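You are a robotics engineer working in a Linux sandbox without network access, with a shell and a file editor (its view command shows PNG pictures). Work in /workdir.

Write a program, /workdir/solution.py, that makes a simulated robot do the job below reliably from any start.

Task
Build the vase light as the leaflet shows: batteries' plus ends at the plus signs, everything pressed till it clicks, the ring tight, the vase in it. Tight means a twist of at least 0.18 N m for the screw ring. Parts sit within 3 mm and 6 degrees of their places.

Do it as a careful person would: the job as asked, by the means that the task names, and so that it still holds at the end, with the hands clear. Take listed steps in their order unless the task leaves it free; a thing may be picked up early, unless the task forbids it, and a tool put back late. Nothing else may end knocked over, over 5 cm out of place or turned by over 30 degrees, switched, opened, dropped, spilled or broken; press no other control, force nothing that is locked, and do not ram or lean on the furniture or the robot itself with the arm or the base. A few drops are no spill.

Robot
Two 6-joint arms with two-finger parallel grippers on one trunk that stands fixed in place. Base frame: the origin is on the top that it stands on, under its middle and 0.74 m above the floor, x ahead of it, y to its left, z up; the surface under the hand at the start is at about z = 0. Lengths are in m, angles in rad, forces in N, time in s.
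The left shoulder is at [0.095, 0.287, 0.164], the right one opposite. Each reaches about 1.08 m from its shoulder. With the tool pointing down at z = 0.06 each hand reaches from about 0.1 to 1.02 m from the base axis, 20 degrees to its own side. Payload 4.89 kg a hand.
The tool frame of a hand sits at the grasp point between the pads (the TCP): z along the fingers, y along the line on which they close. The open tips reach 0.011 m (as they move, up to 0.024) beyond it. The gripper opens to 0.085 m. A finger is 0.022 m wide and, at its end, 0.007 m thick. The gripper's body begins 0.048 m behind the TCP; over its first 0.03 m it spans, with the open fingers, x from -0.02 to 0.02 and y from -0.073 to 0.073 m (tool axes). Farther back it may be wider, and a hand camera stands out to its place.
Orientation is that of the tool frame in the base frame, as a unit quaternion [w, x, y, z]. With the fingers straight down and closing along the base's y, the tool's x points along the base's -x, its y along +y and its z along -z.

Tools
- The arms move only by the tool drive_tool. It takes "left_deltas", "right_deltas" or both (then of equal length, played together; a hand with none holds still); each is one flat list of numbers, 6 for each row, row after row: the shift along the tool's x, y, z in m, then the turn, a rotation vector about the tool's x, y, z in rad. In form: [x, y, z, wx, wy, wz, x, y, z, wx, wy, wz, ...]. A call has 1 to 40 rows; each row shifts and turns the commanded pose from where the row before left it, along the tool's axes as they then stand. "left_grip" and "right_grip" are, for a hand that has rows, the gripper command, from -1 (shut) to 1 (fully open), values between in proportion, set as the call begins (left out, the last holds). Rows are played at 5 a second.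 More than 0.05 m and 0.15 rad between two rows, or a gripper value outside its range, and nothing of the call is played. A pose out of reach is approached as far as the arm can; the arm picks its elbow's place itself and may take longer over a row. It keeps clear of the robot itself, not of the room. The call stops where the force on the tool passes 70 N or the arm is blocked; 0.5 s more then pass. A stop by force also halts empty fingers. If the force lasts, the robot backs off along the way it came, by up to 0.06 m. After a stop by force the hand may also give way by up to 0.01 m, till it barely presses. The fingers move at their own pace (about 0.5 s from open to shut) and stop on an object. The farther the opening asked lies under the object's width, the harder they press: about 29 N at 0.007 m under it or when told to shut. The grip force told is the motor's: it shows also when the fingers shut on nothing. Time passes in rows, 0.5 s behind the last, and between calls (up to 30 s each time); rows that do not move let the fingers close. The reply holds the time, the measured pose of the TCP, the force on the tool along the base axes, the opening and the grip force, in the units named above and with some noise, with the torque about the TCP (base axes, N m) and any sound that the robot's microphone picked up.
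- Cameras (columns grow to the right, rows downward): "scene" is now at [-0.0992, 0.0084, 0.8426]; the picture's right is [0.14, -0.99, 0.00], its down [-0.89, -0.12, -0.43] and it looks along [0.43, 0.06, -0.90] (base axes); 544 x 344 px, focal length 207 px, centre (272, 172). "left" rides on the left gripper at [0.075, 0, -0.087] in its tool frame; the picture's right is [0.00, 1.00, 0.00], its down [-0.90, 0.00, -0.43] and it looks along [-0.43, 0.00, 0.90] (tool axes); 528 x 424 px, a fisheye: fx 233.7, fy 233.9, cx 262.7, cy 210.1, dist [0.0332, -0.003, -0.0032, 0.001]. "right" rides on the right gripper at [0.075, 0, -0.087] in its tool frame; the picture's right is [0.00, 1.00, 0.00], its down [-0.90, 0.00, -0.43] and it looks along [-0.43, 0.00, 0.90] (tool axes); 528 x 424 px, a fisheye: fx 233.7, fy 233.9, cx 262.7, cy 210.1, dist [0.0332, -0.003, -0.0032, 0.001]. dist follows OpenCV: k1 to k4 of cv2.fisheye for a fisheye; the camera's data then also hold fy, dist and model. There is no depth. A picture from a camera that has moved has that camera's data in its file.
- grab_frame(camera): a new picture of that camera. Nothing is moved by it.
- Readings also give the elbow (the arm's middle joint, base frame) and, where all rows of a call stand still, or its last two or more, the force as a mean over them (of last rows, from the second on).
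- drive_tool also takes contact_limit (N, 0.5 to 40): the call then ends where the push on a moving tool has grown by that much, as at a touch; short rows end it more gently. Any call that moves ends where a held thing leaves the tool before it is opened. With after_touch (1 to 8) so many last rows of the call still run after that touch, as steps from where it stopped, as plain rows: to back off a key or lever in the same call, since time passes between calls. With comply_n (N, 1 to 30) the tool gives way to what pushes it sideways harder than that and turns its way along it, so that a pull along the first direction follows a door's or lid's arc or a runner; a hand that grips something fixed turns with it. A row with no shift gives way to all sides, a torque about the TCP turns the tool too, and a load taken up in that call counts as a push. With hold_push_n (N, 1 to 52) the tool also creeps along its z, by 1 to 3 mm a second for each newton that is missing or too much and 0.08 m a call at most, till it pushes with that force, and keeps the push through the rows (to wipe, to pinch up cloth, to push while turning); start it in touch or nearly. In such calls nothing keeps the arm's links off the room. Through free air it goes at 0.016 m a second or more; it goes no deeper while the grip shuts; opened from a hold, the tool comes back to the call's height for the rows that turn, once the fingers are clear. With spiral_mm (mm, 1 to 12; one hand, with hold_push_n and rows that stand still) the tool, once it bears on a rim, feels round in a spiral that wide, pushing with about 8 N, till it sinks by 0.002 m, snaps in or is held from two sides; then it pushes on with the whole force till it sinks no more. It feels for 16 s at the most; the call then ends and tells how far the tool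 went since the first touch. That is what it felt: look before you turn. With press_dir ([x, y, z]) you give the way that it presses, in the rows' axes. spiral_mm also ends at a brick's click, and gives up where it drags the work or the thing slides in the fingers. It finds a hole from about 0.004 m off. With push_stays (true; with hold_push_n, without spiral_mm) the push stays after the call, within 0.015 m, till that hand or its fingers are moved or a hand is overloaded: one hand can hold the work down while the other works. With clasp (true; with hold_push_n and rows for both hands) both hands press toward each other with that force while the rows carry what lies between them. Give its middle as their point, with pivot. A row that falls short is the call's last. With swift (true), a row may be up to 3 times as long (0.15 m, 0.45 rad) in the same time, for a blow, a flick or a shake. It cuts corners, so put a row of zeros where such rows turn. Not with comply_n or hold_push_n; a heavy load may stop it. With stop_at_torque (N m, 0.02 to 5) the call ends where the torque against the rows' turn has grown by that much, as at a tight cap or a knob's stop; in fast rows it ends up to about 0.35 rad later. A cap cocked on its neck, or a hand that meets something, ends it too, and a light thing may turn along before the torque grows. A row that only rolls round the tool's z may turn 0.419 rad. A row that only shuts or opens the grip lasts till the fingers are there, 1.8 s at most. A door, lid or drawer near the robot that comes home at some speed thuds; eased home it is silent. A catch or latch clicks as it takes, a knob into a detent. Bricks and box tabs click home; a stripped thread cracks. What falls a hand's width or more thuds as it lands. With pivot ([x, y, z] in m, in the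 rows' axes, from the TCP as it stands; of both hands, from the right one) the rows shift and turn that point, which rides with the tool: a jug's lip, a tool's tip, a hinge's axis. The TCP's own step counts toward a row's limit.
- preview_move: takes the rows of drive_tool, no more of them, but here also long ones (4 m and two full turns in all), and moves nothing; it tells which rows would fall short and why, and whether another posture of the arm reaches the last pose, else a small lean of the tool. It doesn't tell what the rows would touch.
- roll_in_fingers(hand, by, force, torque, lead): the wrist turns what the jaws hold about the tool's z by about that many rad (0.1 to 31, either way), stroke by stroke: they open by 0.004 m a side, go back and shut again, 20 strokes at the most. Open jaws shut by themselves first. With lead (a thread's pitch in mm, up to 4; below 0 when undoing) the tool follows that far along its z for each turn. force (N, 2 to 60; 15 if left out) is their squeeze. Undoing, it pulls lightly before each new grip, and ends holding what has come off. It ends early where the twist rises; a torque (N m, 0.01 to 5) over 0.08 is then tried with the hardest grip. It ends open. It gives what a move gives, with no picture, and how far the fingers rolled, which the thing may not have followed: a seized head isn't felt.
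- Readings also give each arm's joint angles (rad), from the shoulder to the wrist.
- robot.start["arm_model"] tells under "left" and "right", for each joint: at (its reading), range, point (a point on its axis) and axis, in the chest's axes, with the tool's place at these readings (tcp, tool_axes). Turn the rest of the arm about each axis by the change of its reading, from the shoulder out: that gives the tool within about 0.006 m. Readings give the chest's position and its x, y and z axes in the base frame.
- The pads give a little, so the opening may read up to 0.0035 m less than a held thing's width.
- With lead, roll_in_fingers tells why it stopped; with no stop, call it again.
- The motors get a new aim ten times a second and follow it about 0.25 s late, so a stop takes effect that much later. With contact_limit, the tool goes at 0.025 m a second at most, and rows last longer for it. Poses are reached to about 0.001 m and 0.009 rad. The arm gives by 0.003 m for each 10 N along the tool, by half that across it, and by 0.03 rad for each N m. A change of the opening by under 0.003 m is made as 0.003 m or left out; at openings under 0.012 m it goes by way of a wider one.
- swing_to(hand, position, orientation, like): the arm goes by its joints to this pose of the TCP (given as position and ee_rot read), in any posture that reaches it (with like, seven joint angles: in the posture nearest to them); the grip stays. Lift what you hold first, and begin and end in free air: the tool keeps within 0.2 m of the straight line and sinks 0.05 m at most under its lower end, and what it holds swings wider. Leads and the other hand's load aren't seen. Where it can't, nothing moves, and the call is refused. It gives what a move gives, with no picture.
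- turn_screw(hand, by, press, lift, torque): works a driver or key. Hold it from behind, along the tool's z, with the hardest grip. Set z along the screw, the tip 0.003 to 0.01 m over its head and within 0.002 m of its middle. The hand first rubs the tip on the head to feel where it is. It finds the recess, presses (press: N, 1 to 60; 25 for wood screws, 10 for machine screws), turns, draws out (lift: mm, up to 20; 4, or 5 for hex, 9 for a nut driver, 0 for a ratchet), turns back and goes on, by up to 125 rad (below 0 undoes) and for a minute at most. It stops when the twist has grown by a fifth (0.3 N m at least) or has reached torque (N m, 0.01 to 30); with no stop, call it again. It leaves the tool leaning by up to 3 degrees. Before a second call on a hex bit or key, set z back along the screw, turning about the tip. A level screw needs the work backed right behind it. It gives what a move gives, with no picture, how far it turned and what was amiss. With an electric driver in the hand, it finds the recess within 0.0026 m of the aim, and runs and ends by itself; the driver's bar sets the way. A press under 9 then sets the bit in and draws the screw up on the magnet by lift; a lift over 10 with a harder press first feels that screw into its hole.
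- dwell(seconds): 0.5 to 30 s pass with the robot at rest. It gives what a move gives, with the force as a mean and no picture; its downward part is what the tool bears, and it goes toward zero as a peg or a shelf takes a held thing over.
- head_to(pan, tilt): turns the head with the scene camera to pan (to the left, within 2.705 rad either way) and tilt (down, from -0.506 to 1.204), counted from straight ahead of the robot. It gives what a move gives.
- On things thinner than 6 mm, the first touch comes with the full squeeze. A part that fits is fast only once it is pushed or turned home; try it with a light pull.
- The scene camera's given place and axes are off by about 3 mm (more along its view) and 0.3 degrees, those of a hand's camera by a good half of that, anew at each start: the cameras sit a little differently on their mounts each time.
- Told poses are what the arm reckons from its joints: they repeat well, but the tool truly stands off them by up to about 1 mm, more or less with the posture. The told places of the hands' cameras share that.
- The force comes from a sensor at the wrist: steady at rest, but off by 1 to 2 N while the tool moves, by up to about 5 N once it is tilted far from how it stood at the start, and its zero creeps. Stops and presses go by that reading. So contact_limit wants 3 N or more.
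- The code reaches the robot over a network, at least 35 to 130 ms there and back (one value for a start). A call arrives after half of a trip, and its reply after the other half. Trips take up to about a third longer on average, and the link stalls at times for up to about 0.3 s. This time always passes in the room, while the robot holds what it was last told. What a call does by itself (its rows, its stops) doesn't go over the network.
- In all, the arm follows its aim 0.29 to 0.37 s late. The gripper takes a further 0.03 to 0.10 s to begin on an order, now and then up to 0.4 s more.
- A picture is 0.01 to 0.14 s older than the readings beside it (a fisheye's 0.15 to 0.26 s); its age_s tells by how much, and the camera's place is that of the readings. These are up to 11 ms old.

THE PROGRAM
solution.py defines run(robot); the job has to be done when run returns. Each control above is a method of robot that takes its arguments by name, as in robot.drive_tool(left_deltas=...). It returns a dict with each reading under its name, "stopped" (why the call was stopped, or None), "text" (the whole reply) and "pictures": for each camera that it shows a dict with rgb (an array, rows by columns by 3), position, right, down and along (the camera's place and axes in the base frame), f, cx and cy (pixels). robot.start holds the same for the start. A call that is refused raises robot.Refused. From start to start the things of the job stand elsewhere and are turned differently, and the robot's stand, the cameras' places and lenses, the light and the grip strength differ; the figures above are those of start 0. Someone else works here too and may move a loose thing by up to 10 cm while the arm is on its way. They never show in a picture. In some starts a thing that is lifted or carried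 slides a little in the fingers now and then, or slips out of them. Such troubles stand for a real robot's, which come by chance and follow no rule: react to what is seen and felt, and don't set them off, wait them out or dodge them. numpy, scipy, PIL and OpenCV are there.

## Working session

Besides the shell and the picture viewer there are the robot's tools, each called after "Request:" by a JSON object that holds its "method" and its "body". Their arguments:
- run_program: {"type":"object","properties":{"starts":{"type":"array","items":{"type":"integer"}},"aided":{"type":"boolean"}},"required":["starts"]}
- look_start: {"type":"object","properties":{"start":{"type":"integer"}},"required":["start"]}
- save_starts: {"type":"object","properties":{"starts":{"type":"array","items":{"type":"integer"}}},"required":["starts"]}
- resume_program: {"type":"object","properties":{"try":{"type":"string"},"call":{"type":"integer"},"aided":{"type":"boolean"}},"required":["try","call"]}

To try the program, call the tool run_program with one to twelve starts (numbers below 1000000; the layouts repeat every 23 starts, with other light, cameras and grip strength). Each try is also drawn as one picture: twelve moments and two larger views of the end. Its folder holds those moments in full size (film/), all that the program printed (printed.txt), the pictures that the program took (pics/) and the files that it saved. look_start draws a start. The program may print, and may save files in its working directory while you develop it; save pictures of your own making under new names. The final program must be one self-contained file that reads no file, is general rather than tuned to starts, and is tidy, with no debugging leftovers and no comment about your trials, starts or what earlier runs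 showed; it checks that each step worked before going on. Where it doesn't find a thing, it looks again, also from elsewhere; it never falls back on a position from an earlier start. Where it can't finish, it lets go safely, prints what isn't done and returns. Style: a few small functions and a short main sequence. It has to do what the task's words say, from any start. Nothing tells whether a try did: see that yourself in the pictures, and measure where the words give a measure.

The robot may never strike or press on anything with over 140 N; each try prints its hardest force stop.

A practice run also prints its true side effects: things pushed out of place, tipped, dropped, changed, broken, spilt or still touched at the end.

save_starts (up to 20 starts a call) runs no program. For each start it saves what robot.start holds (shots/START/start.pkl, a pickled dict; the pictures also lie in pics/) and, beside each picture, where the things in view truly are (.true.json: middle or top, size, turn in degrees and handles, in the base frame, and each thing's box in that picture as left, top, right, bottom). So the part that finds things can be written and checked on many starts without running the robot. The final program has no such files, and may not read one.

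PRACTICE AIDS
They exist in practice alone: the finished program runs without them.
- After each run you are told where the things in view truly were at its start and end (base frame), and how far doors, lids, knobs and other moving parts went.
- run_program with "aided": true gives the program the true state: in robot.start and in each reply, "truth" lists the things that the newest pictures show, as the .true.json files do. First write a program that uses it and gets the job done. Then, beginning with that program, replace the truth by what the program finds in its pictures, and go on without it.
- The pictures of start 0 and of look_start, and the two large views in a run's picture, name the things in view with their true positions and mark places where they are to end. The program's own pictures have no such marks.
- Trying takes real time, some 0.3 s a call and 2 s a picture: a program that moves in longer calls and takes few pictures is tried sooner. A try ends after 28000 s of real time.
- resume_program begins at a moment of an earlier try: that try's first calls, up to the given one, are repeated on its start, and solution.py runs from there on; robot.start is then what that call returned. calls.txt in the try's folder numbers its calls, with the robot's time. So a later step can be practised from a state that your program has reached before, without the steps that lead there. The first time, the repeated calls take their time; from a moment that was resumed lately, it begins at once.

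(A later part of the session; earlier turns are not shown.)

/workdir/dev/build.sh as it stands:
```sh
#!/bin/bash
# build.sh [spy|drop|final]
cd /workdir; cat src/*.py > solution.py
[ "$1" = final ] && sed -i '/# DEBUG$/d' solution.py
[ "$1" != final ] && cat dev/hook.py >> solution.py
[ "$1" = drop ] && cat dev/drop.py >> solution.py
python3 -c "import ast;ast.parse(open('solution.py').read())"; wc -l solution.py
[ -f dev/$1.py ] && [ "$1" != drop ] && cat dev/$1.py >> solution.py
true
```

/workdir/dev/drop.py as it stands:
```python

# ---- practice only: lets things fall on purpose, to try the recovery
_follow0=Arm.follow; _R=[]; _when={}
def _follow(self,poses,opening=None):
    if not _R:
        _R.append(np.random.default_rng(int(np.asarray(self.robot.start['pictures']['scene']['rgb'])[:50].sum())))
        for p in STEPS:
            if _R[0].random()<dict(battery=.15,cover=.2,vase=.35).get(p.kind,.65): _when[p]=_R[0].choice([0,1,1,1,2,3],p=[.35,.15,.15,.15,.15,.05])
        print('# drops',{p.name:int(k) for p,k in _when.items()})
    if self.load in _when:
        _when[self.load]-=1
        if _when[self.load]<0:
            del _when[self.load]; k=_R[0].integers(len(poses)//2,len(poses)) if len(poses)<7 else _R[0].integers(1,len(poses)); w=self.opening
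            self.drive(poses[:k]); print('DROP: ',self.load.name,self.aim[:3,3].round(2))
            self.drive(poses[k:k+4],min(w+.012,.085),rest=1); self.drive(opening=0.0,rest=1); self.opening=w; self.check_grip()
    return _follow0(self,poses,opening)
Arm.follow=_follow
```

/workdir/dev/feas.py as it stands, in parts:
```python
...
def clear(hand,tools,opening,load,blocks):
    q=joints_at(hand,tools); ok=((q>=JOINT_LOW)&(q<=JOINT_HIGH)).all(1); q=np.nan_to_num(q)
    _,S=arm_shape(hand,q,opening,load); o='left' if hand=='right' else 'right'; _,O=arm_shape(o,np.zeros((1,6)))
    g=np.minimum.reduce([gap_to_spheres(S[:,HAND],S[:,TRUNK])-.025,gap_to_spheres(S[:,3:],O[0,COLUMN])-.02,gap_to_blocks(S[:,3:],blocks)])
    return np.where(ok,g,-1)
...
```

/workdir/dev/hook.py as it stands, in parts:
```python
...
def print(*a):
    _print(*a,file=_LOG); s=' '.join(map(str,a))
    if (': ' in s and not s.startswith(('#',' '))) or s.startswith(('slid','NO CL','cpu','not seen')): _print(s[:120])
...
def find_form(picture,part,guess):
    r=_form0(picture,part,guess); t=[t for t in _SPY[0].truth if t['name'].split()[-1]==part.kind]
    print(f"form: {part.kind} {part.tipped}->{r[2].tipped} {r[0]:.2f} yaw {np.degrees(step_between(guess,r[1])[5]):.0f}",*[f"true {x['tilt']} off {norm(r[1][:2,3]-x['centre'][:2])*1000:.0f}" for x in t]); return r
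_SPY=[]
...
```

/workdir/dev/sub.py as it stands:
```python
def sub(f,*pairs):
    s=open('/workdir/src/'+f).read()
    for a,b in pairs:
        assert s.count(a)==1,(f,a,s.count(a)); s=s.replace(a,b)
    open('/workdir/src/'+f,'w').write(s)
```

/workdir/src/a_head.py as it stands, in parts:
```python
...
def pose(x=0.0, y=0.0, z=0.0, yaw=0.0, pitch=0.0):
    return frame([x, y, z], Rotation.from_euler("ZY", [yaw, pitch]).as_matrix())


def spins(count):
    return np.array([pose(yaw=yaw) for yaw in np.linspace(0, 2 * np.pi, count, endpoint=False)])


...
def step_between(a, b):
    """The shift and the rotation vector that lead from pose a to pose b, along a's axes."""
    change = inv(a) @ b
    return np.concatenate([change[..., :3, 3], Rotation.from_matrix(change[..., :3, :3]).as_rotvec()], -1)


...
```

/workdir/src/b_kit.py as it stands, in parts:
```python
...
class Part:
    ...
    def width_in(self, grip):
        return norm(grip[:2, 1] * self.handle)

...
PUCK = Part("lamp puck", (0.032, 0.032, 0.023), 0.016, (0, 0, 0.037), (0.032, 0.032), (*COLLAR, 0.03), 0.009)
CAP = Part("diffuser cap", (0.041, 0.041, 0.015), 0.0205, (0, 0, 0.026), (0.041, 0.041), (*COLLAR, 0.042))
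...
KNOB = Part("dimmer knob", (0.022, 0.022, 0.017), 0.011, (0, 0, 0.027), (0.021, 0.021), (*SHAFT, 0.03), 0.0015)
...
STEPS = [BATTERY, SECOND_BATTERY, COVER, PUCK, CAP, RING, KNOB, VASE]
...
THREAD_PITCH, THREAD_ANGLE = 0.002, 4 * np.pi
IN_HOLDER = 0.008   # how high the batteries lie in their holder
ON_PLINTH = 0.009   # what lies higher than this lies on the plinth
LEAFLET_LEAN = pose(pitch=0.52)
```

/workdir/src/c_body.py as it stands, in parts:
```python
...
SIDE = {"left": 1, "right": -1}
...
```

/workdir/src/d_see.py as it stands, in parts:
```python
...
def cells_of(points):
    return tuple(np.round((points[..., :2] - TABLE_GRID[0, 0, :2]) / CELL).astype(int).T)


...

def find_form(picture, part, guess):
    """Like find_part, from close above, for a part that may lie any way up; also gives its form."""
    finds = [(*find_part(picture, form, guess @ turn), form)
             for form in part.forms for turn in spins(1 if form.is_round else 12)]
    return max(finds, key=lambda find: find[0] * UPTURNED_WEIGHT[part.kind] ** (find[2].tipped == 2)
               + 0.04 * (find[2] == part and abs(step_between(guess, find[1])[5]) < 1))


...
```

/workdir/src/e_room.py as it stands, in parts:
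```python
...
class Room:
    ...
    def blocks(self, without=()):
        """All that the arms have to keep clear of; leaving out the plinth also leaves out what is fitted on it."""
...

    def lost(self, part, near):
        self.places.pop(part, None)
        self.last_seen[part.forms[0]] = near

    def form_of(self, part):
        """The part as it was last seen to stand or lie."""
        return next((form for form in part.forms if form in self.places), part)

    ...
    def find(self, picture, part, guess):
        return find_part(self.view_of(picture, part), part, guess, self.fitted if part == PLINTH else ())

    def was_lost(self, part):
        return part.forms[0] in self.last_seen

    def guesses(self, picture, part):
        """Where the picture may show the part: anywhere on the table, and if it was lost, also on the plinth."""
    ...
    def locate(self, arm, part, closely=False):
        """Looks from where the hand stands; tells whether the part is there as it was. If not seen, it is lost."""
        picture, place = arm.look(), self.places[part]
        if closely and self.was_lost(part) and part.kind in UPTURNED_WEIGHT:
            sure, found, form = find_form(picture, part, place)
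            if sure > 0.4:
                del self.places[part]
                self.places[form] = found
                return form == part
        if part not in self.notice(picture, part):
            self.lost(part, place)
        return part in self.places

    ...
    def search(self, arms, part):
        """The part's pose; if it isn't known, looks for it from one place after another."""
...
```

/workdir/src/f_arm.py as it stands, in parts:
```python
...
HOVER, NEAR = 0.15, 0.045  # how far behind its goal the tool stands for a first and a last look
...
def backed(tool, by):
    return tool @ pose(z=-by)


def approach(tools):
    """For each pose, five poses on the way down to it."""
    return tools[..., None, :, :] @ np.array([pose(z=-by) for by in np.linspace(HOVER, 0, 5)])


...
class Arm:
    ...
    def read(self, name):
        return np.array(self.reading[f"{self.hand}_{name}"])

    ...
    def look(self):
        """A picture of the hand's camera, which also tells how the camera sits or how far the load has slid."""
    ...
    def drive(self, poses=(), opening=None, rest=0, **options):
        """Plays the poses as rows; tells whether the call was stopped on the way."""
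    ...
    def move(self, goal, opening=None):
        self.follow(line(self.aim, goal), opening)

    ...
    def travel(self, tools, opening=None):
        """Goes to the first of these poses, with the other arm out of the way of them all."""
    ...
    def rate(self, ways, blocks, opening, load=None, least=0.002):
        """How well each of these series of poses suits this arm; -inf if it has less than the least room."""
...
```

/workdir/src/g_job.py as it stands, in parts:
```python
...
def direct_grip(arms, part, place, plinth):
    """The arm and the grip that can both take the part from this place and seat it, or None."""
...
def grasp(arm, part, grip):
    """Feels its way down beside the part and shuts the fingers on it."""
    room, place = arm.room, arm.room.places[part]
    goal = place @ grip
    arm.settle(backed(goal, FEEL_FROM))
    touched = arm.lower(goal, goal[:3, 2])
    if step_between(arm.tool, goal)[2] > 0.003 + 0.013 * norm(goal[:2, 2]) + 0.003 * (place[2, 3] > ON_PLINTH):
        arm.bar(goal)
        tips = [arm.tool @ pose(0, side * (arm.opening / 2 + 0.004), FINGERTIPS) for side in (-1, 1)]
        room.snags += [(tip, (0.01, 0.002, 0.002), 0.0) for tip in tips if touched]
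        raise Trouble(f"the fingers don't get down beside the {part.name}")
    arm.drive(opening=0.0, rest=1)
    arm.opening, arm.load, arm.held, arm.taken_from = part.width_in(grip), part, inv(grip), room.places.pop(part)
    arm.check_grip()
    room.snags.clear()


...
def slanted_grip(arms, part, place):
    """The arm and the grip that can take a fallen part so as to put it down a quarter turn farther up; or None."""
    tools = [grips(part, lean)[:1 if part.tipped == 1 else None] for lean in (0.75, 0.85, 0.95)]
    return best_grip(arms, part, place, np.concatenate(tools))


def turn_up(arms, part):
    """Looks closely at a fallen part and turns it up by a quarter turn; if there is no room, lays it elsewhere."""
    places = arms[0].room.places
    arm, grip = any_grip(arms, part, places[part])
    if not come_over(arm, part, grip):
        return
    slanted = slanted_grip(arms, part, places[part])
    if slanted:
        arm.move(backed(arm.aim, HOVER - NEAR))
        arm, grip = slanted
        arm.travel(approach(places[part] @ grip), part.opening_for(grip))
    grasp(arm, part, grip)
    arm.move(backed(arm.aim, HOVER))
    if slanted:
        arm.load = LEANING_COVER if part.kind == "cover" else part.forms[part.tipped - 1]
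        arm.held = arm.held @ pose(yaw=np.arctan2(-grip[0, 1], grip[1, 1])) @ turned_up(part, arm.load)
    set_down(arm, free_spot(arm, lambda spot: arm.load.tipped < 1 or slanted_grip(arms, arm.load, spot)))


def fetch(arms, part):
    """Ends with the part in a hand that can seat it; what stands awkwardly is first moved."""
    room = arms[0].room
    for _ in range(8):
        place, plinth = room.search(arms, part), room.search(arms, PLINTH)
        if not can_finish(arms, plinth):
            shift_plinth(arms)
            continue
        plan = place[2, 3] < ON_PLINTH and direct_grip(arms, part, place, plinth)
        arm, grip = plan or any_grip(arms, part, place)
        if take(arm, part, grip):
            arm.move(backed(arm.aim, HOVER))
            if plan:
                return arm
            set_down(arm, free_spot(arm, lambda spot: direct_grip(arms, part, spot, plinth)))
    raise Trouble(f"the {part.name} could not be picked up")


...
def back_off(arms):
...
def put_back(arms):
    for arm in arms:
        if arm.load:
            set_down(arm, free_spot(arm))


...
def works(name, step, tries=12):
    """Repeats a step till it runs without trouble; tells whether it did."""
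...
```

View /tmp/a.png

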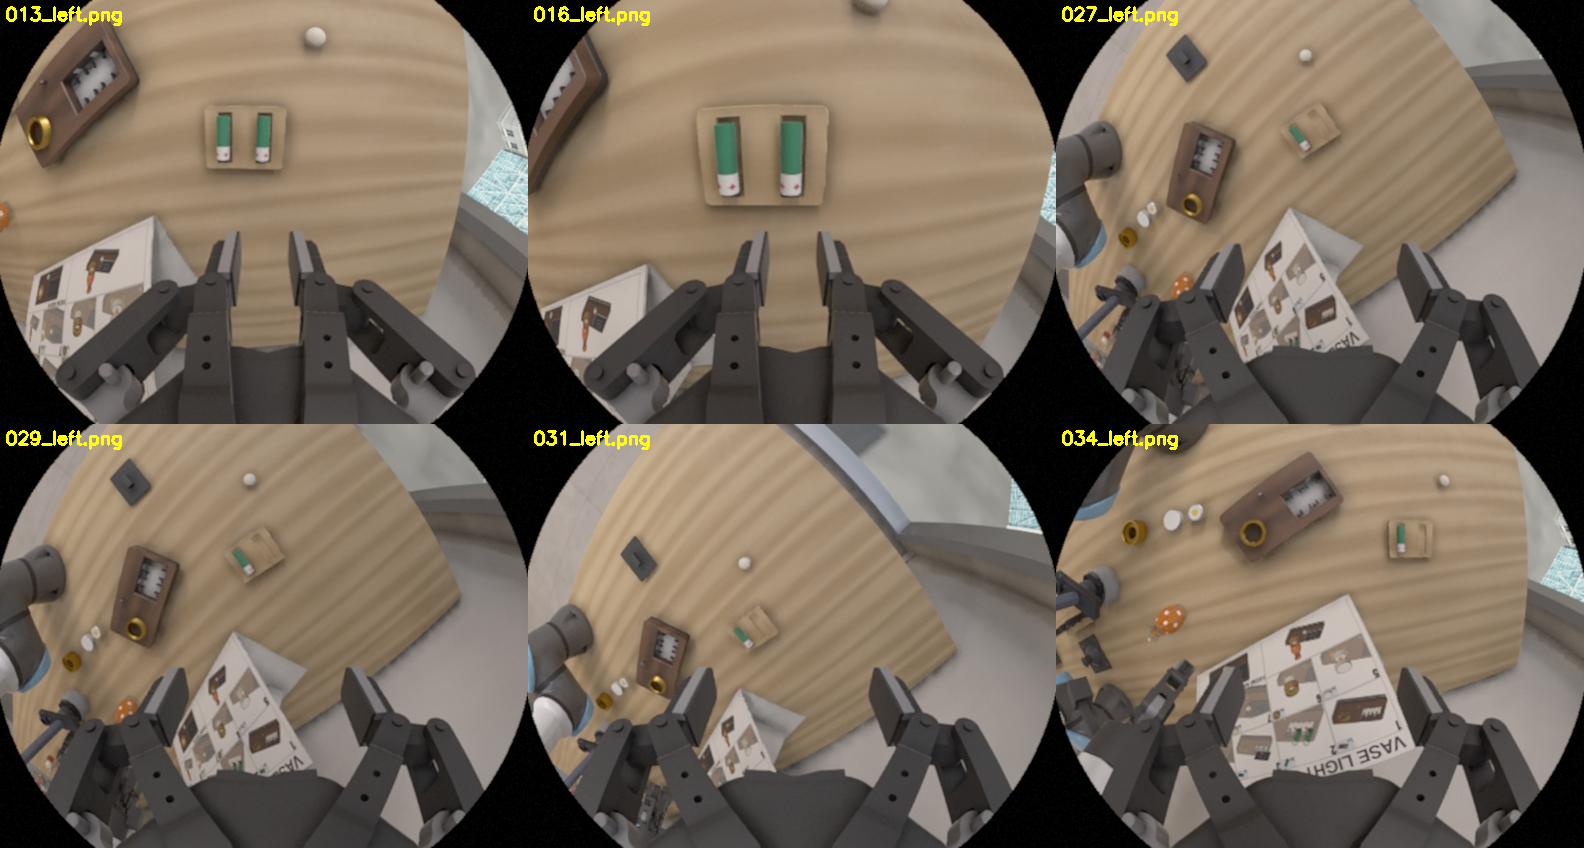

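```bash
cd /workdir/dev; python3 - <<'E'
from sub import sub
sub('e_room.py',
('''    def lost(self, part, near):''','''    def is_perched(self, part):
        """Whether a part has fallen on the batteries' holder, where it may lie higher and at any slant."""
        place = self.places[part]
        return self.was_lost(part) and place[2, 3] < IN_HOLDER / 2 and self.holder[cells_of(place[:3, 3])]

    def lost(self, part, near):'''))
sub('g_job.py',
('''    room, place = arm.room, arm.room.places[part]
    goal = place @ grip
''','''    room, place, perched = arm.room, arm.room.places[part], arm.room.is_perched(part)
    goal = place @ grip
'''),
('''    if step_between(arm.tool, goal)[2] > 0.003 + 0.013 * norm(goal[:2, 2]) + 0.003 * (place[2, 3] > ON_PLINTH):
''','''    allowed = 0.012 if perched else 0.006 if place[2, 3] > ON_PLINTH else 0.003
    if step_between(arm.tool, goal)[2] > allowed + 0.013 * norm(goal[:2, 2]):
'''),
('''    arm.drive(opening=0.0, rest=1)
    arm.opening, arm.load, arm.held, arm.taken_from = part.width_in(grip), part, inv(grip), room.places.pop(part)
''','''    if perched and touched:
        arm.drive([backed(arm.aim, 0.002)])
    arm.drive(opening=0.0, rest=1)
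    arm.opening = max(arm.read("gripper_width"), 0.012) if perched else part.width_in(grip)
    arm.load, arm.held, arm.taken_from = part, inv(grip), room.places.pop(part)
'''),
('''    slanted = slanted_grip(arms, part, places[part])
''','''    slanted = not arm.room.is_perched(part) and slanted_grip(arms, part, places[part])
'''),
('''        plan = place[2, 3] < ON_PLINTH and direct_grip(arms, part, place, plinth)
''','''        plan = place[2, 3] < ON_PLINTH and not room.is_perched(part) and direct_grip(arms, part, place, plinth)
'''))
E
cat turn.py; cat > perch.py <<'E'

# ---- practice only: drops parts on the holder
def _core_run(robot):
    room = Room(robot)
    room.arms = arms = [Arm(robot, hand, room) for hand in SIDE]
    arms[0].other, arms[1].other = arms[1], arms[0]
    works("survey", room.survey)
    slots=[room.search(arms,b).copy() for b in STEPS[:2]]
    for b in STEPS[:2]: works(b.name, partial(fit, arms, b))
    R=np.random.default_rng(int(np.asarray(robot.start['pictures']['scene']['rgb'])[:50].sum()))
    def get(part,tried):
        if tried%4==3: room.snags.clear(); room.barred.clear()
        back_off(arms); put_back(arms)
        for _ in range(6):
            if room.form_of(part).tipped: turn_up(arms, room.form_of(part))
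        fetch(arms,part)
    for part in (KNOB,KNOB,PUCK,CAP,KNOB):
        if not works(part.name,partial(get,part)): print('RESULT: failed',part.name); continue
        arm=[a for a in arms if a.load][0]
        at=slots[R.integers(2)]@pose(*R.normal(0,[0.012,0.006]),0.03)
        tools=at@spins(12)@pose(pitch=R.uniform(-.25,.25))@inv(arm.held); m=arm.rate(approach(tools),room.blocks(),arm.opening,arm.load)
        if not np.isfinite(m).any():
            print('RESULT: no way over the holder'); put_back(arms); continue
        T=tools[m.argmax()]
        def drop(tried):
            arm.travel(approach(T)); arm.move(T)
        if not works('drop',drop,1): continue
        arm.drive(opening=arm.opening+.02,rest=2); arm.load=None; room.lost(part,arm.tool); arm.move(backed(T,HOVER)); arm.look()
        print('DROP: ',[(t['centre'],t['tilt']) for t in robot.truth if t['name']==part.name])
        ok=works(part.name,partial(get,part))
        if ok:
            [a for a in arms if a.load][0].look(); print('RESULT: ',[(t['name'],t['tilt']) for t in robot.truth if t['name']==part.name]); works('back',lambda t:put_back(arms),2)
        else: print('RESULT: failed',part.name)
E
cd ..; bash dev/build.sh perch
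```

```text
# ---- practice only: turns the round parts over and back, led by the truth, and takes close pictures
_notice1=Room.notice
def _notice2(self,picture,wanted=None):
    self.last_seen.clear(); before=dict(self.places)
    seen=_notice1(self,picture,wanted)
    for p in list(self.places):
        ts=[t for t in self.robot.truth if t['name'].split()[-1]==p.kind]
        if len(p.forms)==3 and ts and p in before:
            P=self.places[p].copy()
            if p.tipped==1 and abs(step_between(P,before[p])[5])>.4: P=before[p].copy()
            P[:3,3]=[*ts[0]['centre'][:2],0]; self.places[p]=P; seen.setdefault(p,0)
    return seen
Room.notice=_notice2
def _peek(arms,form):
    room=arms[0].room; arm,grip=any_grip(arms,form,room.places[form]); place=lambda: room.places[form]
    home_in(arm,form,lambda: place()@grip,lambda: np.zeros(1),form.opening_for(grip)); arm.move(backed(arm.aim,HOVER))
def _core_run(robot):
    room = Room(robot)
    room.arms = arms = [Arm(robot, hand, room) for hand in SIDE]
    arms[0].other, arms[1].other = arms[1], arms[0]
    works("survey", room.survey)
    for part in (KNOB, PUCK, CAP, RING):
        for _ in range(2):
            def step(tried):
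                back_off(arms); put_back(arms)
                if tried == 0:
                    if room.form_of(part) not in room.places: room.search(arms, part)
                    room.places[part.forms[2]] = room.places.pop(room.form_of(part))
                for _ in range(4):
                    form = room.form_of(part)
                    if form not in room.places: room.search(arms, part)
                    elif form.tipped:
                        for _ in range(2): _peek(arms, form)
                        turn_up(arms, form)
                        print(' turned: ', part.name, form.tipped, '->', room.form_of(part).tipped)
            works(part.name, step, 3)
1615 solution.py
```

Request:
{"method": "run_program", "body": {"starts": [313,315,318], "aided": true}}

```text
start 313: the program ran to its end; ended at 913 s after 537 calls; force stops 0; side effects: none; picture: runs/040_start313/film.png
truly, at the start (base frame, m): walnut plinth middle [0.347, 0.207, 0.021], turned -135.0 degrees; diffuser cap middle [0.203, 0.133, 0.008], turned -125.0 degrees; orange bud vase middle [0.071, 0.115, 0.058], turned 80.0 degrees; battery middle [0.668, 0.399, 0.015], turned -100.0 degrees; battery middle [0.66, 0.356, 0.015], turned -100.0 degrees; battery cover middle [0.257, 0.394, 0.01], turned 81.0 degrees; lamp puck middle [0.122, 0.02, 0.012], turned -137.0 degrees; screw ring middle [0.186, 0.31, 0.016], turned 128.0 degrees; dimmer knob middle [0.529, 0.596, 0.009], turned -16.0 degrees; leaflet middle [0.483, 0.002, 0.133], turned -140.0 degrees; cell holder middle [0.664, 0.379, 0.006], turned -100.0 degrees
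truly, at the end (base frame, m): walnut plinth middle [0.347, 0.207, 0.021], turned -134.0 degrees; diffuser cap middle [0.225, 0.056, 0.008], turned 26.0 degrees; orange bud vase middle [0.071, 0.115, 0.058], turned 80.0 degrees; battery middle [0.381, 0.224, 0.019], turned -134.0 degrees; battery middle [0.403, 0.247, 0.019], turned -134.0 degrees; battery cover middle [0.257, 0.394, 0.01], turned 81.0 degrees; lamp puck middle [0.129, 0.016, 0.012], turned -140.0 degrees; screw ring middle [0.186, 0.31, 0.016], turned 128.0 degrees; dimmer knob middle [0.56, 0.376, 0.009], turned -64.0 degrees; cell holder middle [0.664, 0.378, 0.006], turned -105.0 degrees; leaflet middle [0.483, 0.002, 0.133], turned -140.0 degrees; post holder middle [-0.11, -0.159, 0.012], turned -135.0 degrees; corner post middle [-0.127, -0.177, 0.054], turned -135.0 degrees
first battery: the first battery is not in the fingers
DROP:  [([0.691, 0.399, 0.021], 83)]
form: knob 0->1 0.57 yaw -34 true 83 off 6
dimmer knob: the dimmer knob has fallen over
form: knob 1->1 0.44 yaw 2 true 83 off 6
dimmer knob: the dimmer knob is not in the fingers
dimmer knob: the dimmer knob has fallen over
form: knob 1->1 0.91 yaw -1 true 90 off 0
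form: knob 1->1 0.90 yaw 178 true 90 off 3
form: knob 1->1 0.90 yaw 1 true 90 off 3
form: knob 1->1 0.87 yaw -1 true 90 off 3
dimmer knob: the dimmer knob is not in the fingers
dimmer knob: the dimmer knob has fallen over
form: knob 1->1 0.86 yaw -178 true 90 off 1
form: knob 1->1 0.86 yaw 2 true 90 off 1
form: knob 1->1 0.88 yaw 1 true 90 off 1
form: knob 0->0 0.89 yaw -0 true 0 off 1
RESULT:  [('dimmer knob', 0)]
back: the dimmer knob is not in the fingers
dimmer knob: the dimmer knob has fallen over
form: knob 1->1 0.91 yaw 167 true 90 off 1
form: knob 1->1 0.90 yaw -2 true 90 off 1
form: knob 1->1 0.91 yaw 179 true 90 off 3
form: knob 1->1 0.92 yaw 2 true 90 off 3
form: knob 1->1 0.95 yaw 2 true 90 off 3
form: knob 0->2 0.81 yaw -0 true 180 off 1
dimmer knob: the dimmer knob has fallen over
form: knob 2->2 0.80 yaw -0 true 180 off 1
form: knob 1->1 0.90 yaw -1 true 90 off 0
form: knob 0->0 0.81 yaw -0 true 0 off 0
DROP:  [([0.67, 0.402, 0.019], 12)]
form: knob 0->1 0.66 yaw -120 true 12 off 4
dimmer knob: the dimmer knob has fallen over
form: knob 1->1 0.65 yaw 1 true 12 off 4
form: knob 1->0 0.89 yaw -0 true 0 off 1
form: knob 0->0 0.91 yaw -0 true 0 off 1
RESULT:  [('dimmer knob', 0)]
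RESULT: no way over the holder
RESULT: no way over the holder
form: knob 0->0 0.92 yaw 0 true 0 off 1
DROP:  [([0.636, 0.366, 0.021], 71)]
form: knob 0->0 0.44 yaw 0 true 71 off 5
form: knob 0->1 0.84 yaw 88 true 90 off 0
dimmer knob: the dimmer knob has fallen over
form: knob 1->1 0.85 yaw -0 true 90 off 1
form: knob 1->1 0.85 yaw -0 true 90 off 1
form: knob 0->0 0.84 yaw 0 true 0 off 1
RESULT:  [('dimmer knob', 0)]
cpu 33.2

start 315: the program ran to its end; ended at 581 s after 356 calls; force stops 0; side effects: none; picture: runs/040_start315/film.png
truly, at the start (base frame, m): walnut plinth middle [0.306, 0.203, 0.021], turned -179.0 degrees; diffuser cap middle [0.311, 0.421, 0.008], turned -87.0 degrees; orange bud vase middle [0.158, 0.015, 0.058], turned 137.0 degrees; battery middle [0.597, 0.551, 0.015], turned -119.0 degrees; battery middle [0.576, 0.513, 0.015], turned -119.0 degrees; battery cover middle [0.503, 0.624, 0.01], turned 74.0 degrees; lamp puck middle [0.114, 0.124, 0.012], turned -139.0 degrees; screw ring middle [-0.015, 0.247, 0.016], turned 74.0 degrees; dimmer knob middle [0.436, 0.281, 0.009], turned -169.0 degrees; leaflet middle [0.516, 0.007, 0.133], turned -127.0 degrees; cell holder middle [0.587, 0.533, 0.006], turned -119.0 degrees
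truly, at the end (base frame, m): walnut plinth middle [0.306, 0.203, 0.021], turned -179.0 degrees; diffuser cap middle [0.366, 0.36, 0.008], turned -15.0 degrees; orange bud vase middle [0.158, 0.015, 0.058], turned 137.0 degrees; battery middle [0.375, 0.192, 0.019], turned -179.0 degrees; battery middle [0.343, 0.192, 0.019], turned -179.0 degrees; battery cover middle [0.503, 0.624, 0.01], turned 74.0 degrees; lamp puck middle [0.114, 0.124, 0.012], turned 151.0 degrees; screw ring middle [-0.015, 0.247, 0.016], turned 74.0 degrees; dimmer knob middle [0.632, 0.645, 0.009], turned 80.0 degrees; cell holder middle [0.587, 0.533, 0.006], turned -119.0 degrees; corner post middle [-0.057, -0.106, 0.054], turned -135.0 degrees; corner post middle [-0.092, -0.141, 0.054], turned -135.0 degrees; corner post middle [-0.127, -0.177, 0.054], turned -135.0 degrees; lantern roof middle [-0.042, -0.269, 0.028], turned -135.0 degrees; post holder middle [-0.11, -0.159, 0.012], turned -135.0 degrees; dome nut middle [-0.107, -0.048, 0.009], turned -135.0 degrees
DROP:  [([0.597, 0.555, 0.019], 12)]
form: knob 0->1 0.82 yaw 58 true 12 off 4
dimmer knob: the dimmer knob has fallen over
form: knob 1->1 0.87 yaw 2 true 12 off 4
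form: knob 1->0 0.91 yaw 0 true 0 off 1
form: knob 0->0 0.91 yaw 0 true 0 off 1
RESULT:  [('dimmer knob', 1)]
form: knob 0->0 0.95 yaw 0 true 0 off 0
DROP:  [([0.571, 0.51, 0.019], 17)]
form: knob 0->1 0.56 yaw 55 true 17 off 5
dimmer knob: the dimmer knob has fallen over
form: knob 1->1 0.73 yaw 1 true 17 off 4
form: knob 1->0 0.88 yaw -0 true 0 off 0
form: knob 0->0 0.88 yaw -0 true 0 off 0
RESULT:  [('dimmer knob', 0)]
RESULT: no way over the holder
DROP:  [([0.617, 0.548, 0.019], 0)]
form: cap 0->0 0.48 yaw 0 true 0 off 4
diffuser cap: the diffuser cap is not in the fingers
diffuser cap: the diffuser cap has fallen over
form: cap 2->2 0.65 yaw 0 true 180 off 1
form: cap 1->1 0.93 yaw 0 true 90 off 1
form: cap 0->0 0.96 yaw 0 true 0 off 1
RESULT:  [('diffuser cap', 0)]
form: knob 0->0 0.85 yaw -0 true 0 off 0
DROP:  [([0.624, 0.621, 0.009], 0)]
dimmer knob: the dimmer knob has fallen over
form: knob 1->0 0.93 yaw 0 true 0 off 0
form: knob 0->0 0.92 yaw 0 true 0 off 0
RESULT:  [('dimmer knob', 0)]
cpu 23.1

start 318: the program ran to its end; ended at 661 s after 413 calls; force stops 0; side effects: none; picture: runs/040_start318/film.png
truly, at the start (base frame, m): walnut plinth middle [0.208, 0.08, 0.021], turned 113.0 degrees; diffuser cap middle [0.239, -0.114, 0.008], turned 129.0 degrees; orange bud vase middle [0.42, -0.279, 0.058], turned 139.0 degrees; battery middle [0.467, 0.266, 0.015], turned -101.0 degrees; battery middle [0.459, 0.223, 0.015], turned -101.0 degrees; battery cover middle [0.273, 0.355, 0.01], turned 169.0 degrees; lamp puck middle [0.314, -0.152, 0.012], turned -64.0 degrees; screw ring middle [0.273, -0.344, 0.016], turned -76.0 degrees; dimmer knob middle [0.173, 0.267, 0.009], turned 1.0 degrees; leaflet middle [0.623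, -0.159, 0.133], turned -88.0 degrees; cell holder middle [0.463, 0.246, 0.006], turned -101.0 degrees
truly, at the end (base frame, m): walnut plinth middle [0.208, 0.08, 0.021], turned 113.0 degrees; diffuser cap middle [0.186, 0.275, 0.008], turned -1.0 degrees; orange bud vase middle [0.42, -0.279, 0.058], turned 139.0 degrees; battery middle [0.211, 0.042, 0.019], turned 113.0 degrees; battery middle [0.223, 0.013, 0.019], turned 113.0 degrees; battery cover middle [0.273, 0.355, 0.01], turned 169.0 degrees; lamp puck middle [0.27, 0.26, 0.012], turned 169.0 degrees; screw ring middle [0.273, -0.344, 0.016], turned -76.0 degrees; dimmer knob middle [0.561, 0.3, 0.009], turned -73.0 degrees; cell holder middle [0.463, 0.244, 0.006], turned -101.0 degrees; leaflet middle [0.623, -0.159, 0.133], turned -88.0 degrees
DROP:  [([0.484, 0.267, 0.019], 12)]
form: knob 0->1 0.64 yaw -122 true 12 off 4
dimmer knob: the dimmer knob has fallen over
form: knob 1->1 0.66 yaw -34 true 12 off 4
form: knob 1->1 0.55 yaw 28 true 12 off 4
form: knob 1->1 0.69 yaw -61 true 12 off 4
form: knob 1->1 0.50 yaw -30 true 12 off 4
form: knob 1->1 0.69 yaw -30 true 12 off 4
form: knob 1->1 0.78 yaw 58 true 12 off 4
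dimmer knob: the dimmer knob has fallen over
form: knob 1->1 0.79 yaw -89 true 12 off 5
form: knob 1->1 0.80 yaw 30 true 12 off 5
form: knob 1->1 0.72 yaw 31 true 12 off 4
form: knob 1->1 0.68 yaw 29 true 12 off 4
form: knob 1->1 0.55 yaw 56 true 12 off 4
form: knob 1->1 0.75 yaw -66 true 12 off 4
dimmer knob: the dimmer knob has fallen over
form: knob 1->1 0.58 yaw 56 true 12 off 4
form: knob 1->2 0.33 yaw 0 true 12 off 1
form: knob 1->0 0.92 yaw -0 true 0 off 1
form: knob 0->0 0.90 yaw -0 true 0 off 0
RESULT:  [('dimmer knob', 0)]
form: knob 0->0 0.90 yaw 0 true 0 off 0
DROP:  [([0.465, 0.285, 0.02], 0)]
form: knob 0->1 0.64 yaw -115 true 0 off 5
dimmer knob: the dimmer knob has fallen over
form: knob 1->1 0.72 yaw 0 true 0 off 4
form: knob 1->0 0.89 yaw 0 true 0 off 0
form: knob 0->0 0.88 yaw 0 true 0 off 0
RESULT:  [('dimmer knob', 0)]
DROP:  [([0.464, 0.232, 0.023], 0)]
form: puck 0->0 0.43 yaw 0 true 0 off 3
form: puck 0->0 0.91 yaw -0 true 0 off 1
RESULT:  [('lamp puck', 0)]
DROP:  [([0.465, 0.266, 0.019], 0)]
form: cap 0->0 0.55 yaw 0 true 0 off 4
form: cap 0->0 0.96 yaw 0 true 0 off 1
RESULT:  [('diffuser cap', 0)]
form: knob 0->0 0.92 yaw 0 true 0 off 1
DROP:  [([0.471, 0.269, 0.019], 13)]
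form: knob 0->0 0.56 yaw 0 true 13 off 3
form: knob 0->0 0.91 yaw 0 true 0 off 1
RESULT:  [('dimmer knob', 1)]
cpu 29.7
```

```bash
cd /workdir/dev; python3 - <<'E'
from sub import sub
sub('b_kit.py',
('''IN_HOLDER = 0.008   # how high the batteries lie in their holder
''','''IN_HOLDER = 0.008   # how high the batteries lie in their holder
ON_HOLDER = 0.011   # how high the holder is
'''))
sub('e_room.py',
('''        place = self.places[part]
        return self.was_lost(part) and place[2, 3] < IN_HOLDER / 2 and self.holder[cells_of(place[:3, 3])]
''','''        point = self.places[part][:3, 3]
        return self.was_lost(part) and self.holder[cells_of(point)] and IN_HOLDER != point[2] < 2 * ON_HOLDER
'''),
('''            sure, found, form = find_form(picture, part, place)
''','''            heights = (0, ON_HOLDER) if self.is_perched(part) else (place[2, 3],)
            sure, found, form = find_form(picture, part, [pose(z=z - place[2, 3]) @ place for z in heights])
'''))
sub('d_see.py',
('''def find_form(picture, part, guess):''','''def find_form(picture, part, guesses):'''),
('''             for form in part.forms for turn in spins(1 if form.is_round else 12)]''',
'''             for guess in guesses for form in part.forms for turn in spins(1 if form.is_round else 12)]'''),
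('''abs(step_between(guess, find[1])[5]) < 1))''','''abs(step_between(guesses[0], find[1])[5]) < 1))'''))
E
sed -i 's/np.degrees(step_between(guess,r\[1\])\[5\]):.0f}"/np.degrees(step_between(guess[0],r[1])[5]):.0f} z{r[1][2,3]*1000:.0f}"/' hook.py; cd ..; bash dev/build.sh perch
```

```text
1617 solution.py
```

Request:
{"method": "run_program", "body": {"starts": [315,318,322], "aided": true}}

```text
start 315: the program ran to its end; ended at 558 s after 328 calls; force stops 0; side effects: none; picture: runs/041_start315/film.png
truly, at the start (base frame, m): walnut plinth middle [0.306, 0.203, 0.021], turned -179.0 degrees; diffuser cap middle [0.311, 0.421, 0.008], turned -87.0 degrees; orange bud vase middle [0.158, 0.015, 0.058], turned 137.0 degrees; battery middle [0.597, 0.551, 0.015], turned -119.0 degrees; battery middle [0.576, 0.513, 0.015], turned -119.0 degrees; battery cover middle [0.503, 0.624, 0.01], turned 74.0 degrees; lamp puck middle [0.114, 0.124, 0.012], turned -139.0 degrees; screw ring middle [-0.015, 0.247, 0.016], turned 74.0 degrees; dimmer knob middle [0.436, 0.281, 0.009], turned -169.0 degrees; leaflet middle [0.516, 0.007, 0.133], turned -127.0 degrees; cell holder middle [0.587, 0.533, 0.006], turned -119.0 degrees
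truly, at the end (base frame, m): walnut plinth middle [0.306, 0.203, 0.021], turned -179.0 degrees; diffuser cap middle [0.324, 0.341, 0.008], turned -178.0 degrees; orange bud vase middle [0.158, 0.015, 0.058], turned 137.0 degrees; battery middle [0.343, 0.192, 0.019], turned -179.0 degrees; battery middle [0.375, 0.192, 0.019], turned -179.0 degrees; battery cover middle [0.503, 0.624, 0.01], turned 74.0 degrees; lamp puck middle [0.114, 0.126, 0.012], turned -123.0 degrees; screw ring middle [-0.015, 0.247, 0.016], turned 74.0 degrees; dimmer knob middle [0.49, 0.459, 0.009], turned 75.0 degrees; cell holder middle [0.587, 0.533, 0.006], turned -119.0 degrees; leaflet middle [0.516, 0.007, 0.133], turned -127.0 degrees
DROP:  [([0.577, 0.516, 0.019], 12)]
form: knob 0->0 0.78 yaw 0 z11 true 12 off 1
dimmer knob: the dimmer knob is not in the fingers
dimmer knob: the dimmer knob has fallen over
form: knob 1->2 0.36 yaw -0 z0 true 180 off 1
dimmer knob: the dimmer knob is not in the fingers
dimmer knob: the dimmer knob has fallen over
form: knob 2->2 0.74 yaw 0 z0 true 180 off 0
form: knob 1->1 0.79 yaw -4 z-0 true 90 off 0
form: knob 0->0 0.90 yaw -0 z-0 true 0 off 0
RESULT:  [('dimmer knob', 1)]
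form: knob 0->0 0.88 yaw 0 z0 true 0 off 1
DROP:  [([0.604, 0.539, 0.02], 0)]
form: knob 0->1 0.70 yaw -86 z0 true 0 off 5
dimmer knob: the dimmer knob has fallen over
form: knob 1->1 0.71 yaw 1 z0 true 0 off 5
form: knob 1->0 0.94 yaw 0 z-0 true 0 off 1
form: knob 0->0 0.95 yaw 0 z-0 true 0 off 1
RESULT:  [('dimmer knob', 0)]
RESULT: no way over the holder
RESULT: no way over the holder
form: knob 0->0 0.89 yaw 0 z0 true 0 off 1
DROP:  [([0.565, 0.51, 0.02], 0)]
form: knob 0->1 0.64 yaw -29 z0 true 0 off 5
dimmer knob: the dimmer knob has fallen over
form: knob 1->1 0.60 yaw 1 z0 true 0 off 5
form: knob 1->0 0.95 yaw -0 z0 true 0 off 1
form: knob 0->0 0.95 yaw -0 z0 true 0 off 1
RESULT:  [('dimmer knob', 0)]
cpu 23.6

start 318: the program ran to its end; ended at 553 s after 327 calls; force stops 0; side effects: none; picture: runs/041_start318/film.png
truly, at the start (base frame, m): walnut plinth middle [0.208, 0.08, 0.021], turned 113.0 degrees; diffuser cap middle [0.239, -0.114, 0.008], turned 129.0 degrees; orange bud vase middle [0.42, -0.279, 0.058], turned 139.0 degrees; battery middle [0.467, 0.266, 0.015], turned -101.0 degrees; battery middle [0.459, 0.223, 0.015], turned -101.0 degrees; battery cover middle [0.273, 0.355, 0.01], turned 169.0 degrees; lamp puck middle [0.314, -0.152, 0.012], turned -64.0 degrees; screw ring middle [0.273, -0.344, 0.016], turned -76.0 degrees; dimmer knob middle [0.173, 0.267, 0.009], turned 1.0 degrees; leaflet middle [0.623, -0.159, 0.133], turned -88.0 degrees; cell holder middle [0.463, 0.246, 0.006], turned -101.0 degrees
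truly, at the end (base frame, m): walnut plinth middle [0.208, 0.08, 0.021], turned 113.0 degrees; diffuser cap middle [0.186, 0.271, 0.008], turned -9.0 degrees; orange bud vase middle [0.42, -0.279, 0.058], turned 139.0 degrees; battery middle [0.211, 0.043, 0.019], turned 113.0 degrees; battery middle [0.223, 0.013, 0.019], turned 112.0 degrees; battery cover middle [0.273, 0.355, 0.01], turned 169.0 degrees; lamp puck middle [0.271, 0.261, 0.012], turned -118.0 degrees; screw ring middle [0.273, -0.344, 0.016], turned -76.0 degrees; dimmer knob middle [0.565, 0.265, 0.009], turned 50.0 degrees; cell holder middle [0.463, 0.246, 0.005], turned -101.0 degrees; leaflet middle [0.623, -0.159, 0.133], turned -88.0 degrees
DROP:  [([0.479, 0.267, 0.02], 0)]
form: knob 0->0 0.60 yaw 0 z12 true 0 off 1
form: knob 0->0 0.92 yaw -0 z-0 true 0 off 0
RESULT:  [('dimmer knob', 0)]
form: knob 0->0 0.89 yaw 0 z-0 true 0 off 0
DROP:  [([0.468, 0.278, 0.02], 0)]
form: knob 0->0 0.57 yaw 0 z11 true 0 off 1
form: knob 0->0 0.94 yaw 0 z0 true 0 off 0
RESULT:  [('dimmer knob', 0)]
DROP:  [([0.469, 0.233, 0.023], 0)]
form: puck 0->0 0.96 yaw 0 z12 true 0 off 0
form: puck 0->0 0.96 yaw -0 z0 true 0 off 1
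RESULT:  [('lamp puck', 0)]
DROP:  [([0.465, 0.268, 0.019], 0)]
form: cap 0->0 0.92 yaw 0 z11 true 0 off 0
form: cap 0->0 0.96 yaw 0 z0 true 0 off 1
RESULT:  [('diffuser cap', 0)]
form: knob 0->0 0.87 yaw 0 z-0 true 0 off 1
DROP:  [([0.477, 0.269, 0.019], 13)]
form: knob 0->0 0.65 yaw 0 z12 true 13 off 1
form: knob 0->0 0.90 yaw 0 z0 true 0 off 0
RESULT:  [('dimmer knob', 0)]
cpu 24.0

start 322: the program ran to its end; ended at 926 s after 488 calls; force stops 0; side effects: none; picture: runs/041_start322/film.png
truly, at the start (base frame, m): walnut plinth middle [0.187, 0.051, 0.021], turned 93.0 degrees; diffuser cap middle [0.28, -0.123, 0.008], turned -128.0 degrees; orange bud vase middle [0.368, -0.207, 0.058], turned -107.0 degrees; battery middle [0.446, 0.343, 0.015], turned -104.0 degrees; battery middle [0.436, 0.301, 0.015], turned -104.0 degrees; battery cover middle [0.319, 0.299, 0.01], turned 30.0 degrees; lamp puck middle [0.416, -0.083, 0.012], turned 98.0 degrees; screw ring middle [0.186, -0.12, 0.016], turned -94.0 degrees; dimmer knob middle [0.123, 0.259, 0.009], turned -167.0 degrees; cell holder middle [0.441, 0.323, 0.006], turned -104.0 degrees; leaflet middle [0.608, -0.11, 0.133], turned -94.0 degrees
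truly, at the end (base frame, m): walnut plinth middle [0.187, 0.051, 0.021], turned 93.0 degrees; diffuser cap middle [0.437, 0.005, 0.008], turned -10.0 degrees; orange bud vase middle [0.368, -0.207, 0.058], turned -107.0 degrees; battery middle [0.176, 0.014, 0.019], turned 93.0 degrees; battery middle [0.178, -0.018, 0.019], turned 92.0 degrees; battery cover middle [0.319, 0.299, 0.01], turned 30.0 degrees; lamp puck middle [0.448, 0.315, 0.027], turned -42.0 degrees; screw ring middle [0.186, -0.12, 0.016], turned -94.0 degrees; dimmer knob middle [0.321, 0.196, 0.009], turned 54.0 degrees; cell holder middle [0.441, 0.323, 0.006], turned -105.0 degrees; leaflet middle [0.608, -0.11, 0.133], turned -94.0 degrees
DROP:  [([0.435, 0.304, 0.019], 12)]
form: knob 0->0 0.64 yaw 0 z12 true 12 off 1
form: knob 0->0 0.89 yaw 0 z0 true 0 off 1
RESULT:  [('dimmer knob', 0)]
form: knob 0->0 0.92 yaw 0 z-0 true 0 off 1
DROP:  [([0.466, 0.342, 0.02], 80)]
form: knob 0->0 0.79 yaw 0 z0 true 80 off 4
form: knob 0->1 0.78 yaw 61 z-0 true 90 off 0
dimmer knob: the dimmer knob has fallen over
form: knob 1->1 0.74 yaw -1 z-0 true 90 off 0
form: knob 1->1 0.77 yaw -0 z0 true 90 off 1
form: knob 0->0 0.85 yaw -0 z-0 true 0 off 1
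RESULT:  [('dimmer knob', 0)]
DROP:  [([0.442, 0.315, 0.027], 90)]
lamp puck: the lamp puck has fallen over
form: puck 1->1 0.41 yaw 0 z0 true 90 off 845
lamp puck: the fingers don't get down beside the lamp puck
not seen lamp puck
lamp puck: the lamp puck has fallen over
form: puck 1->1 0.48 yaw 157 z37 true 90 off 420
form: puck 1->1 0.59 yaw -1 z46 true 90 off 418
lamp puck: the lamp puck is not in the fingers
lamp puck: the lamp puck has fallen over
lamp puck: no hand gets at the lamp puck
lamp puck: no hand gets at the lamp puck
lamp puck: no hand gets at the lamp puck
lamp puck: no hand gets at the lamp puck
lamp puck: no hand gets at the lamp puck
lamp puck: no hand gets at the lamp puck
lamp puck: no hand gets at the lamp puck
RESULT: failed lamp puck
DROP:  [([0.469, 0.344, 0.019], 0)]
form: cap 0->0 0.93 yaw 0 z11 true 0 off 0
form: cap 0->0 0.96 yaw -0 z0 true 0 off 0
RESULT:  [('diffuser cap', 0)]
form: knob 0->0 0.95 yaw 0 z0 true 0 off 0
DROP:  [([0.415, 0.305, 0.018], 149)]
form: knob 0->2 0.43 yaw 0 z0 true 149 off 4
dimmer knob: the dimmer knob has fallen over
form: knob 2->2 0.39 yaw 0 z0 true 149 off 4
form: knob 2->2 0.49 yaw 0 z0 true 149 off 1
dimmer knob: something is in the way under the dimmer knob
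form: knob 1->1 0.92 yaw 13 z0 true 90 off 1
form: knob 1->1 0.92 yaw 0 z0 true 90 off 0
form: knob 1->1 0.92 yaw -1 z-0 true 90 off 0
form: knob 0->0 0.93 yaw -0 z-0 true 0 off 0
RESULT:  [('dimmer knob', 0)]
cpu 56.9
```

```bash
cd /workdir; ls; wc -l src/*.py; cat dev/build.sh; cat dev/allfake.sh
```

```text
dev
log.txt
pics
runs
shots
solution.py
src
src_v1
src_v2
src_v3
src_v4
start0
tab.py
   72 src/a_head.py
   81 src/b_kit.py
   96 src/c_body.py
  372 src/d_see.py
  226 src/e_room.py
  266 src/f_arm.py
  434 src/g_job.py
 1547 total
#!/bin/bash
# build.sh [spy|drop|final]
cd /workdir; cat src/*.py > solution.py
[ "$1" = final ] && sed -i '/# DEBUG$/d' solution.py
[ "$1" != final ] && cat dev/hook.py >> solution.py
[ "$1" = drop ] && cat dev/drop.py >> solution.py
python3 -c "import ast;ast.parse(open('solution.py').read())"; wc -l solution.py
[ -f dev/$1.py ] && [ "$1" != drop ] && cat dev/$1.py >> solution.py
true
cd /workdir; (timeout 500 python3 dev/fake.py 0 1 2 3 4 5 6 7 8 9 10 > /tmp/f1.txt 2>&1 & timeout 500 python3 dev/fake.py 11 12 13 14 15 16 17 18 19 20 21 22 > /tmp/f2.txt 2>&1; wait); cat /tmp/f1.txt /tmp/f2.txt | sed 's/calls.*pics [0-9]*//; s/(0.00,-*0) //g'| cut -c1-260
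```

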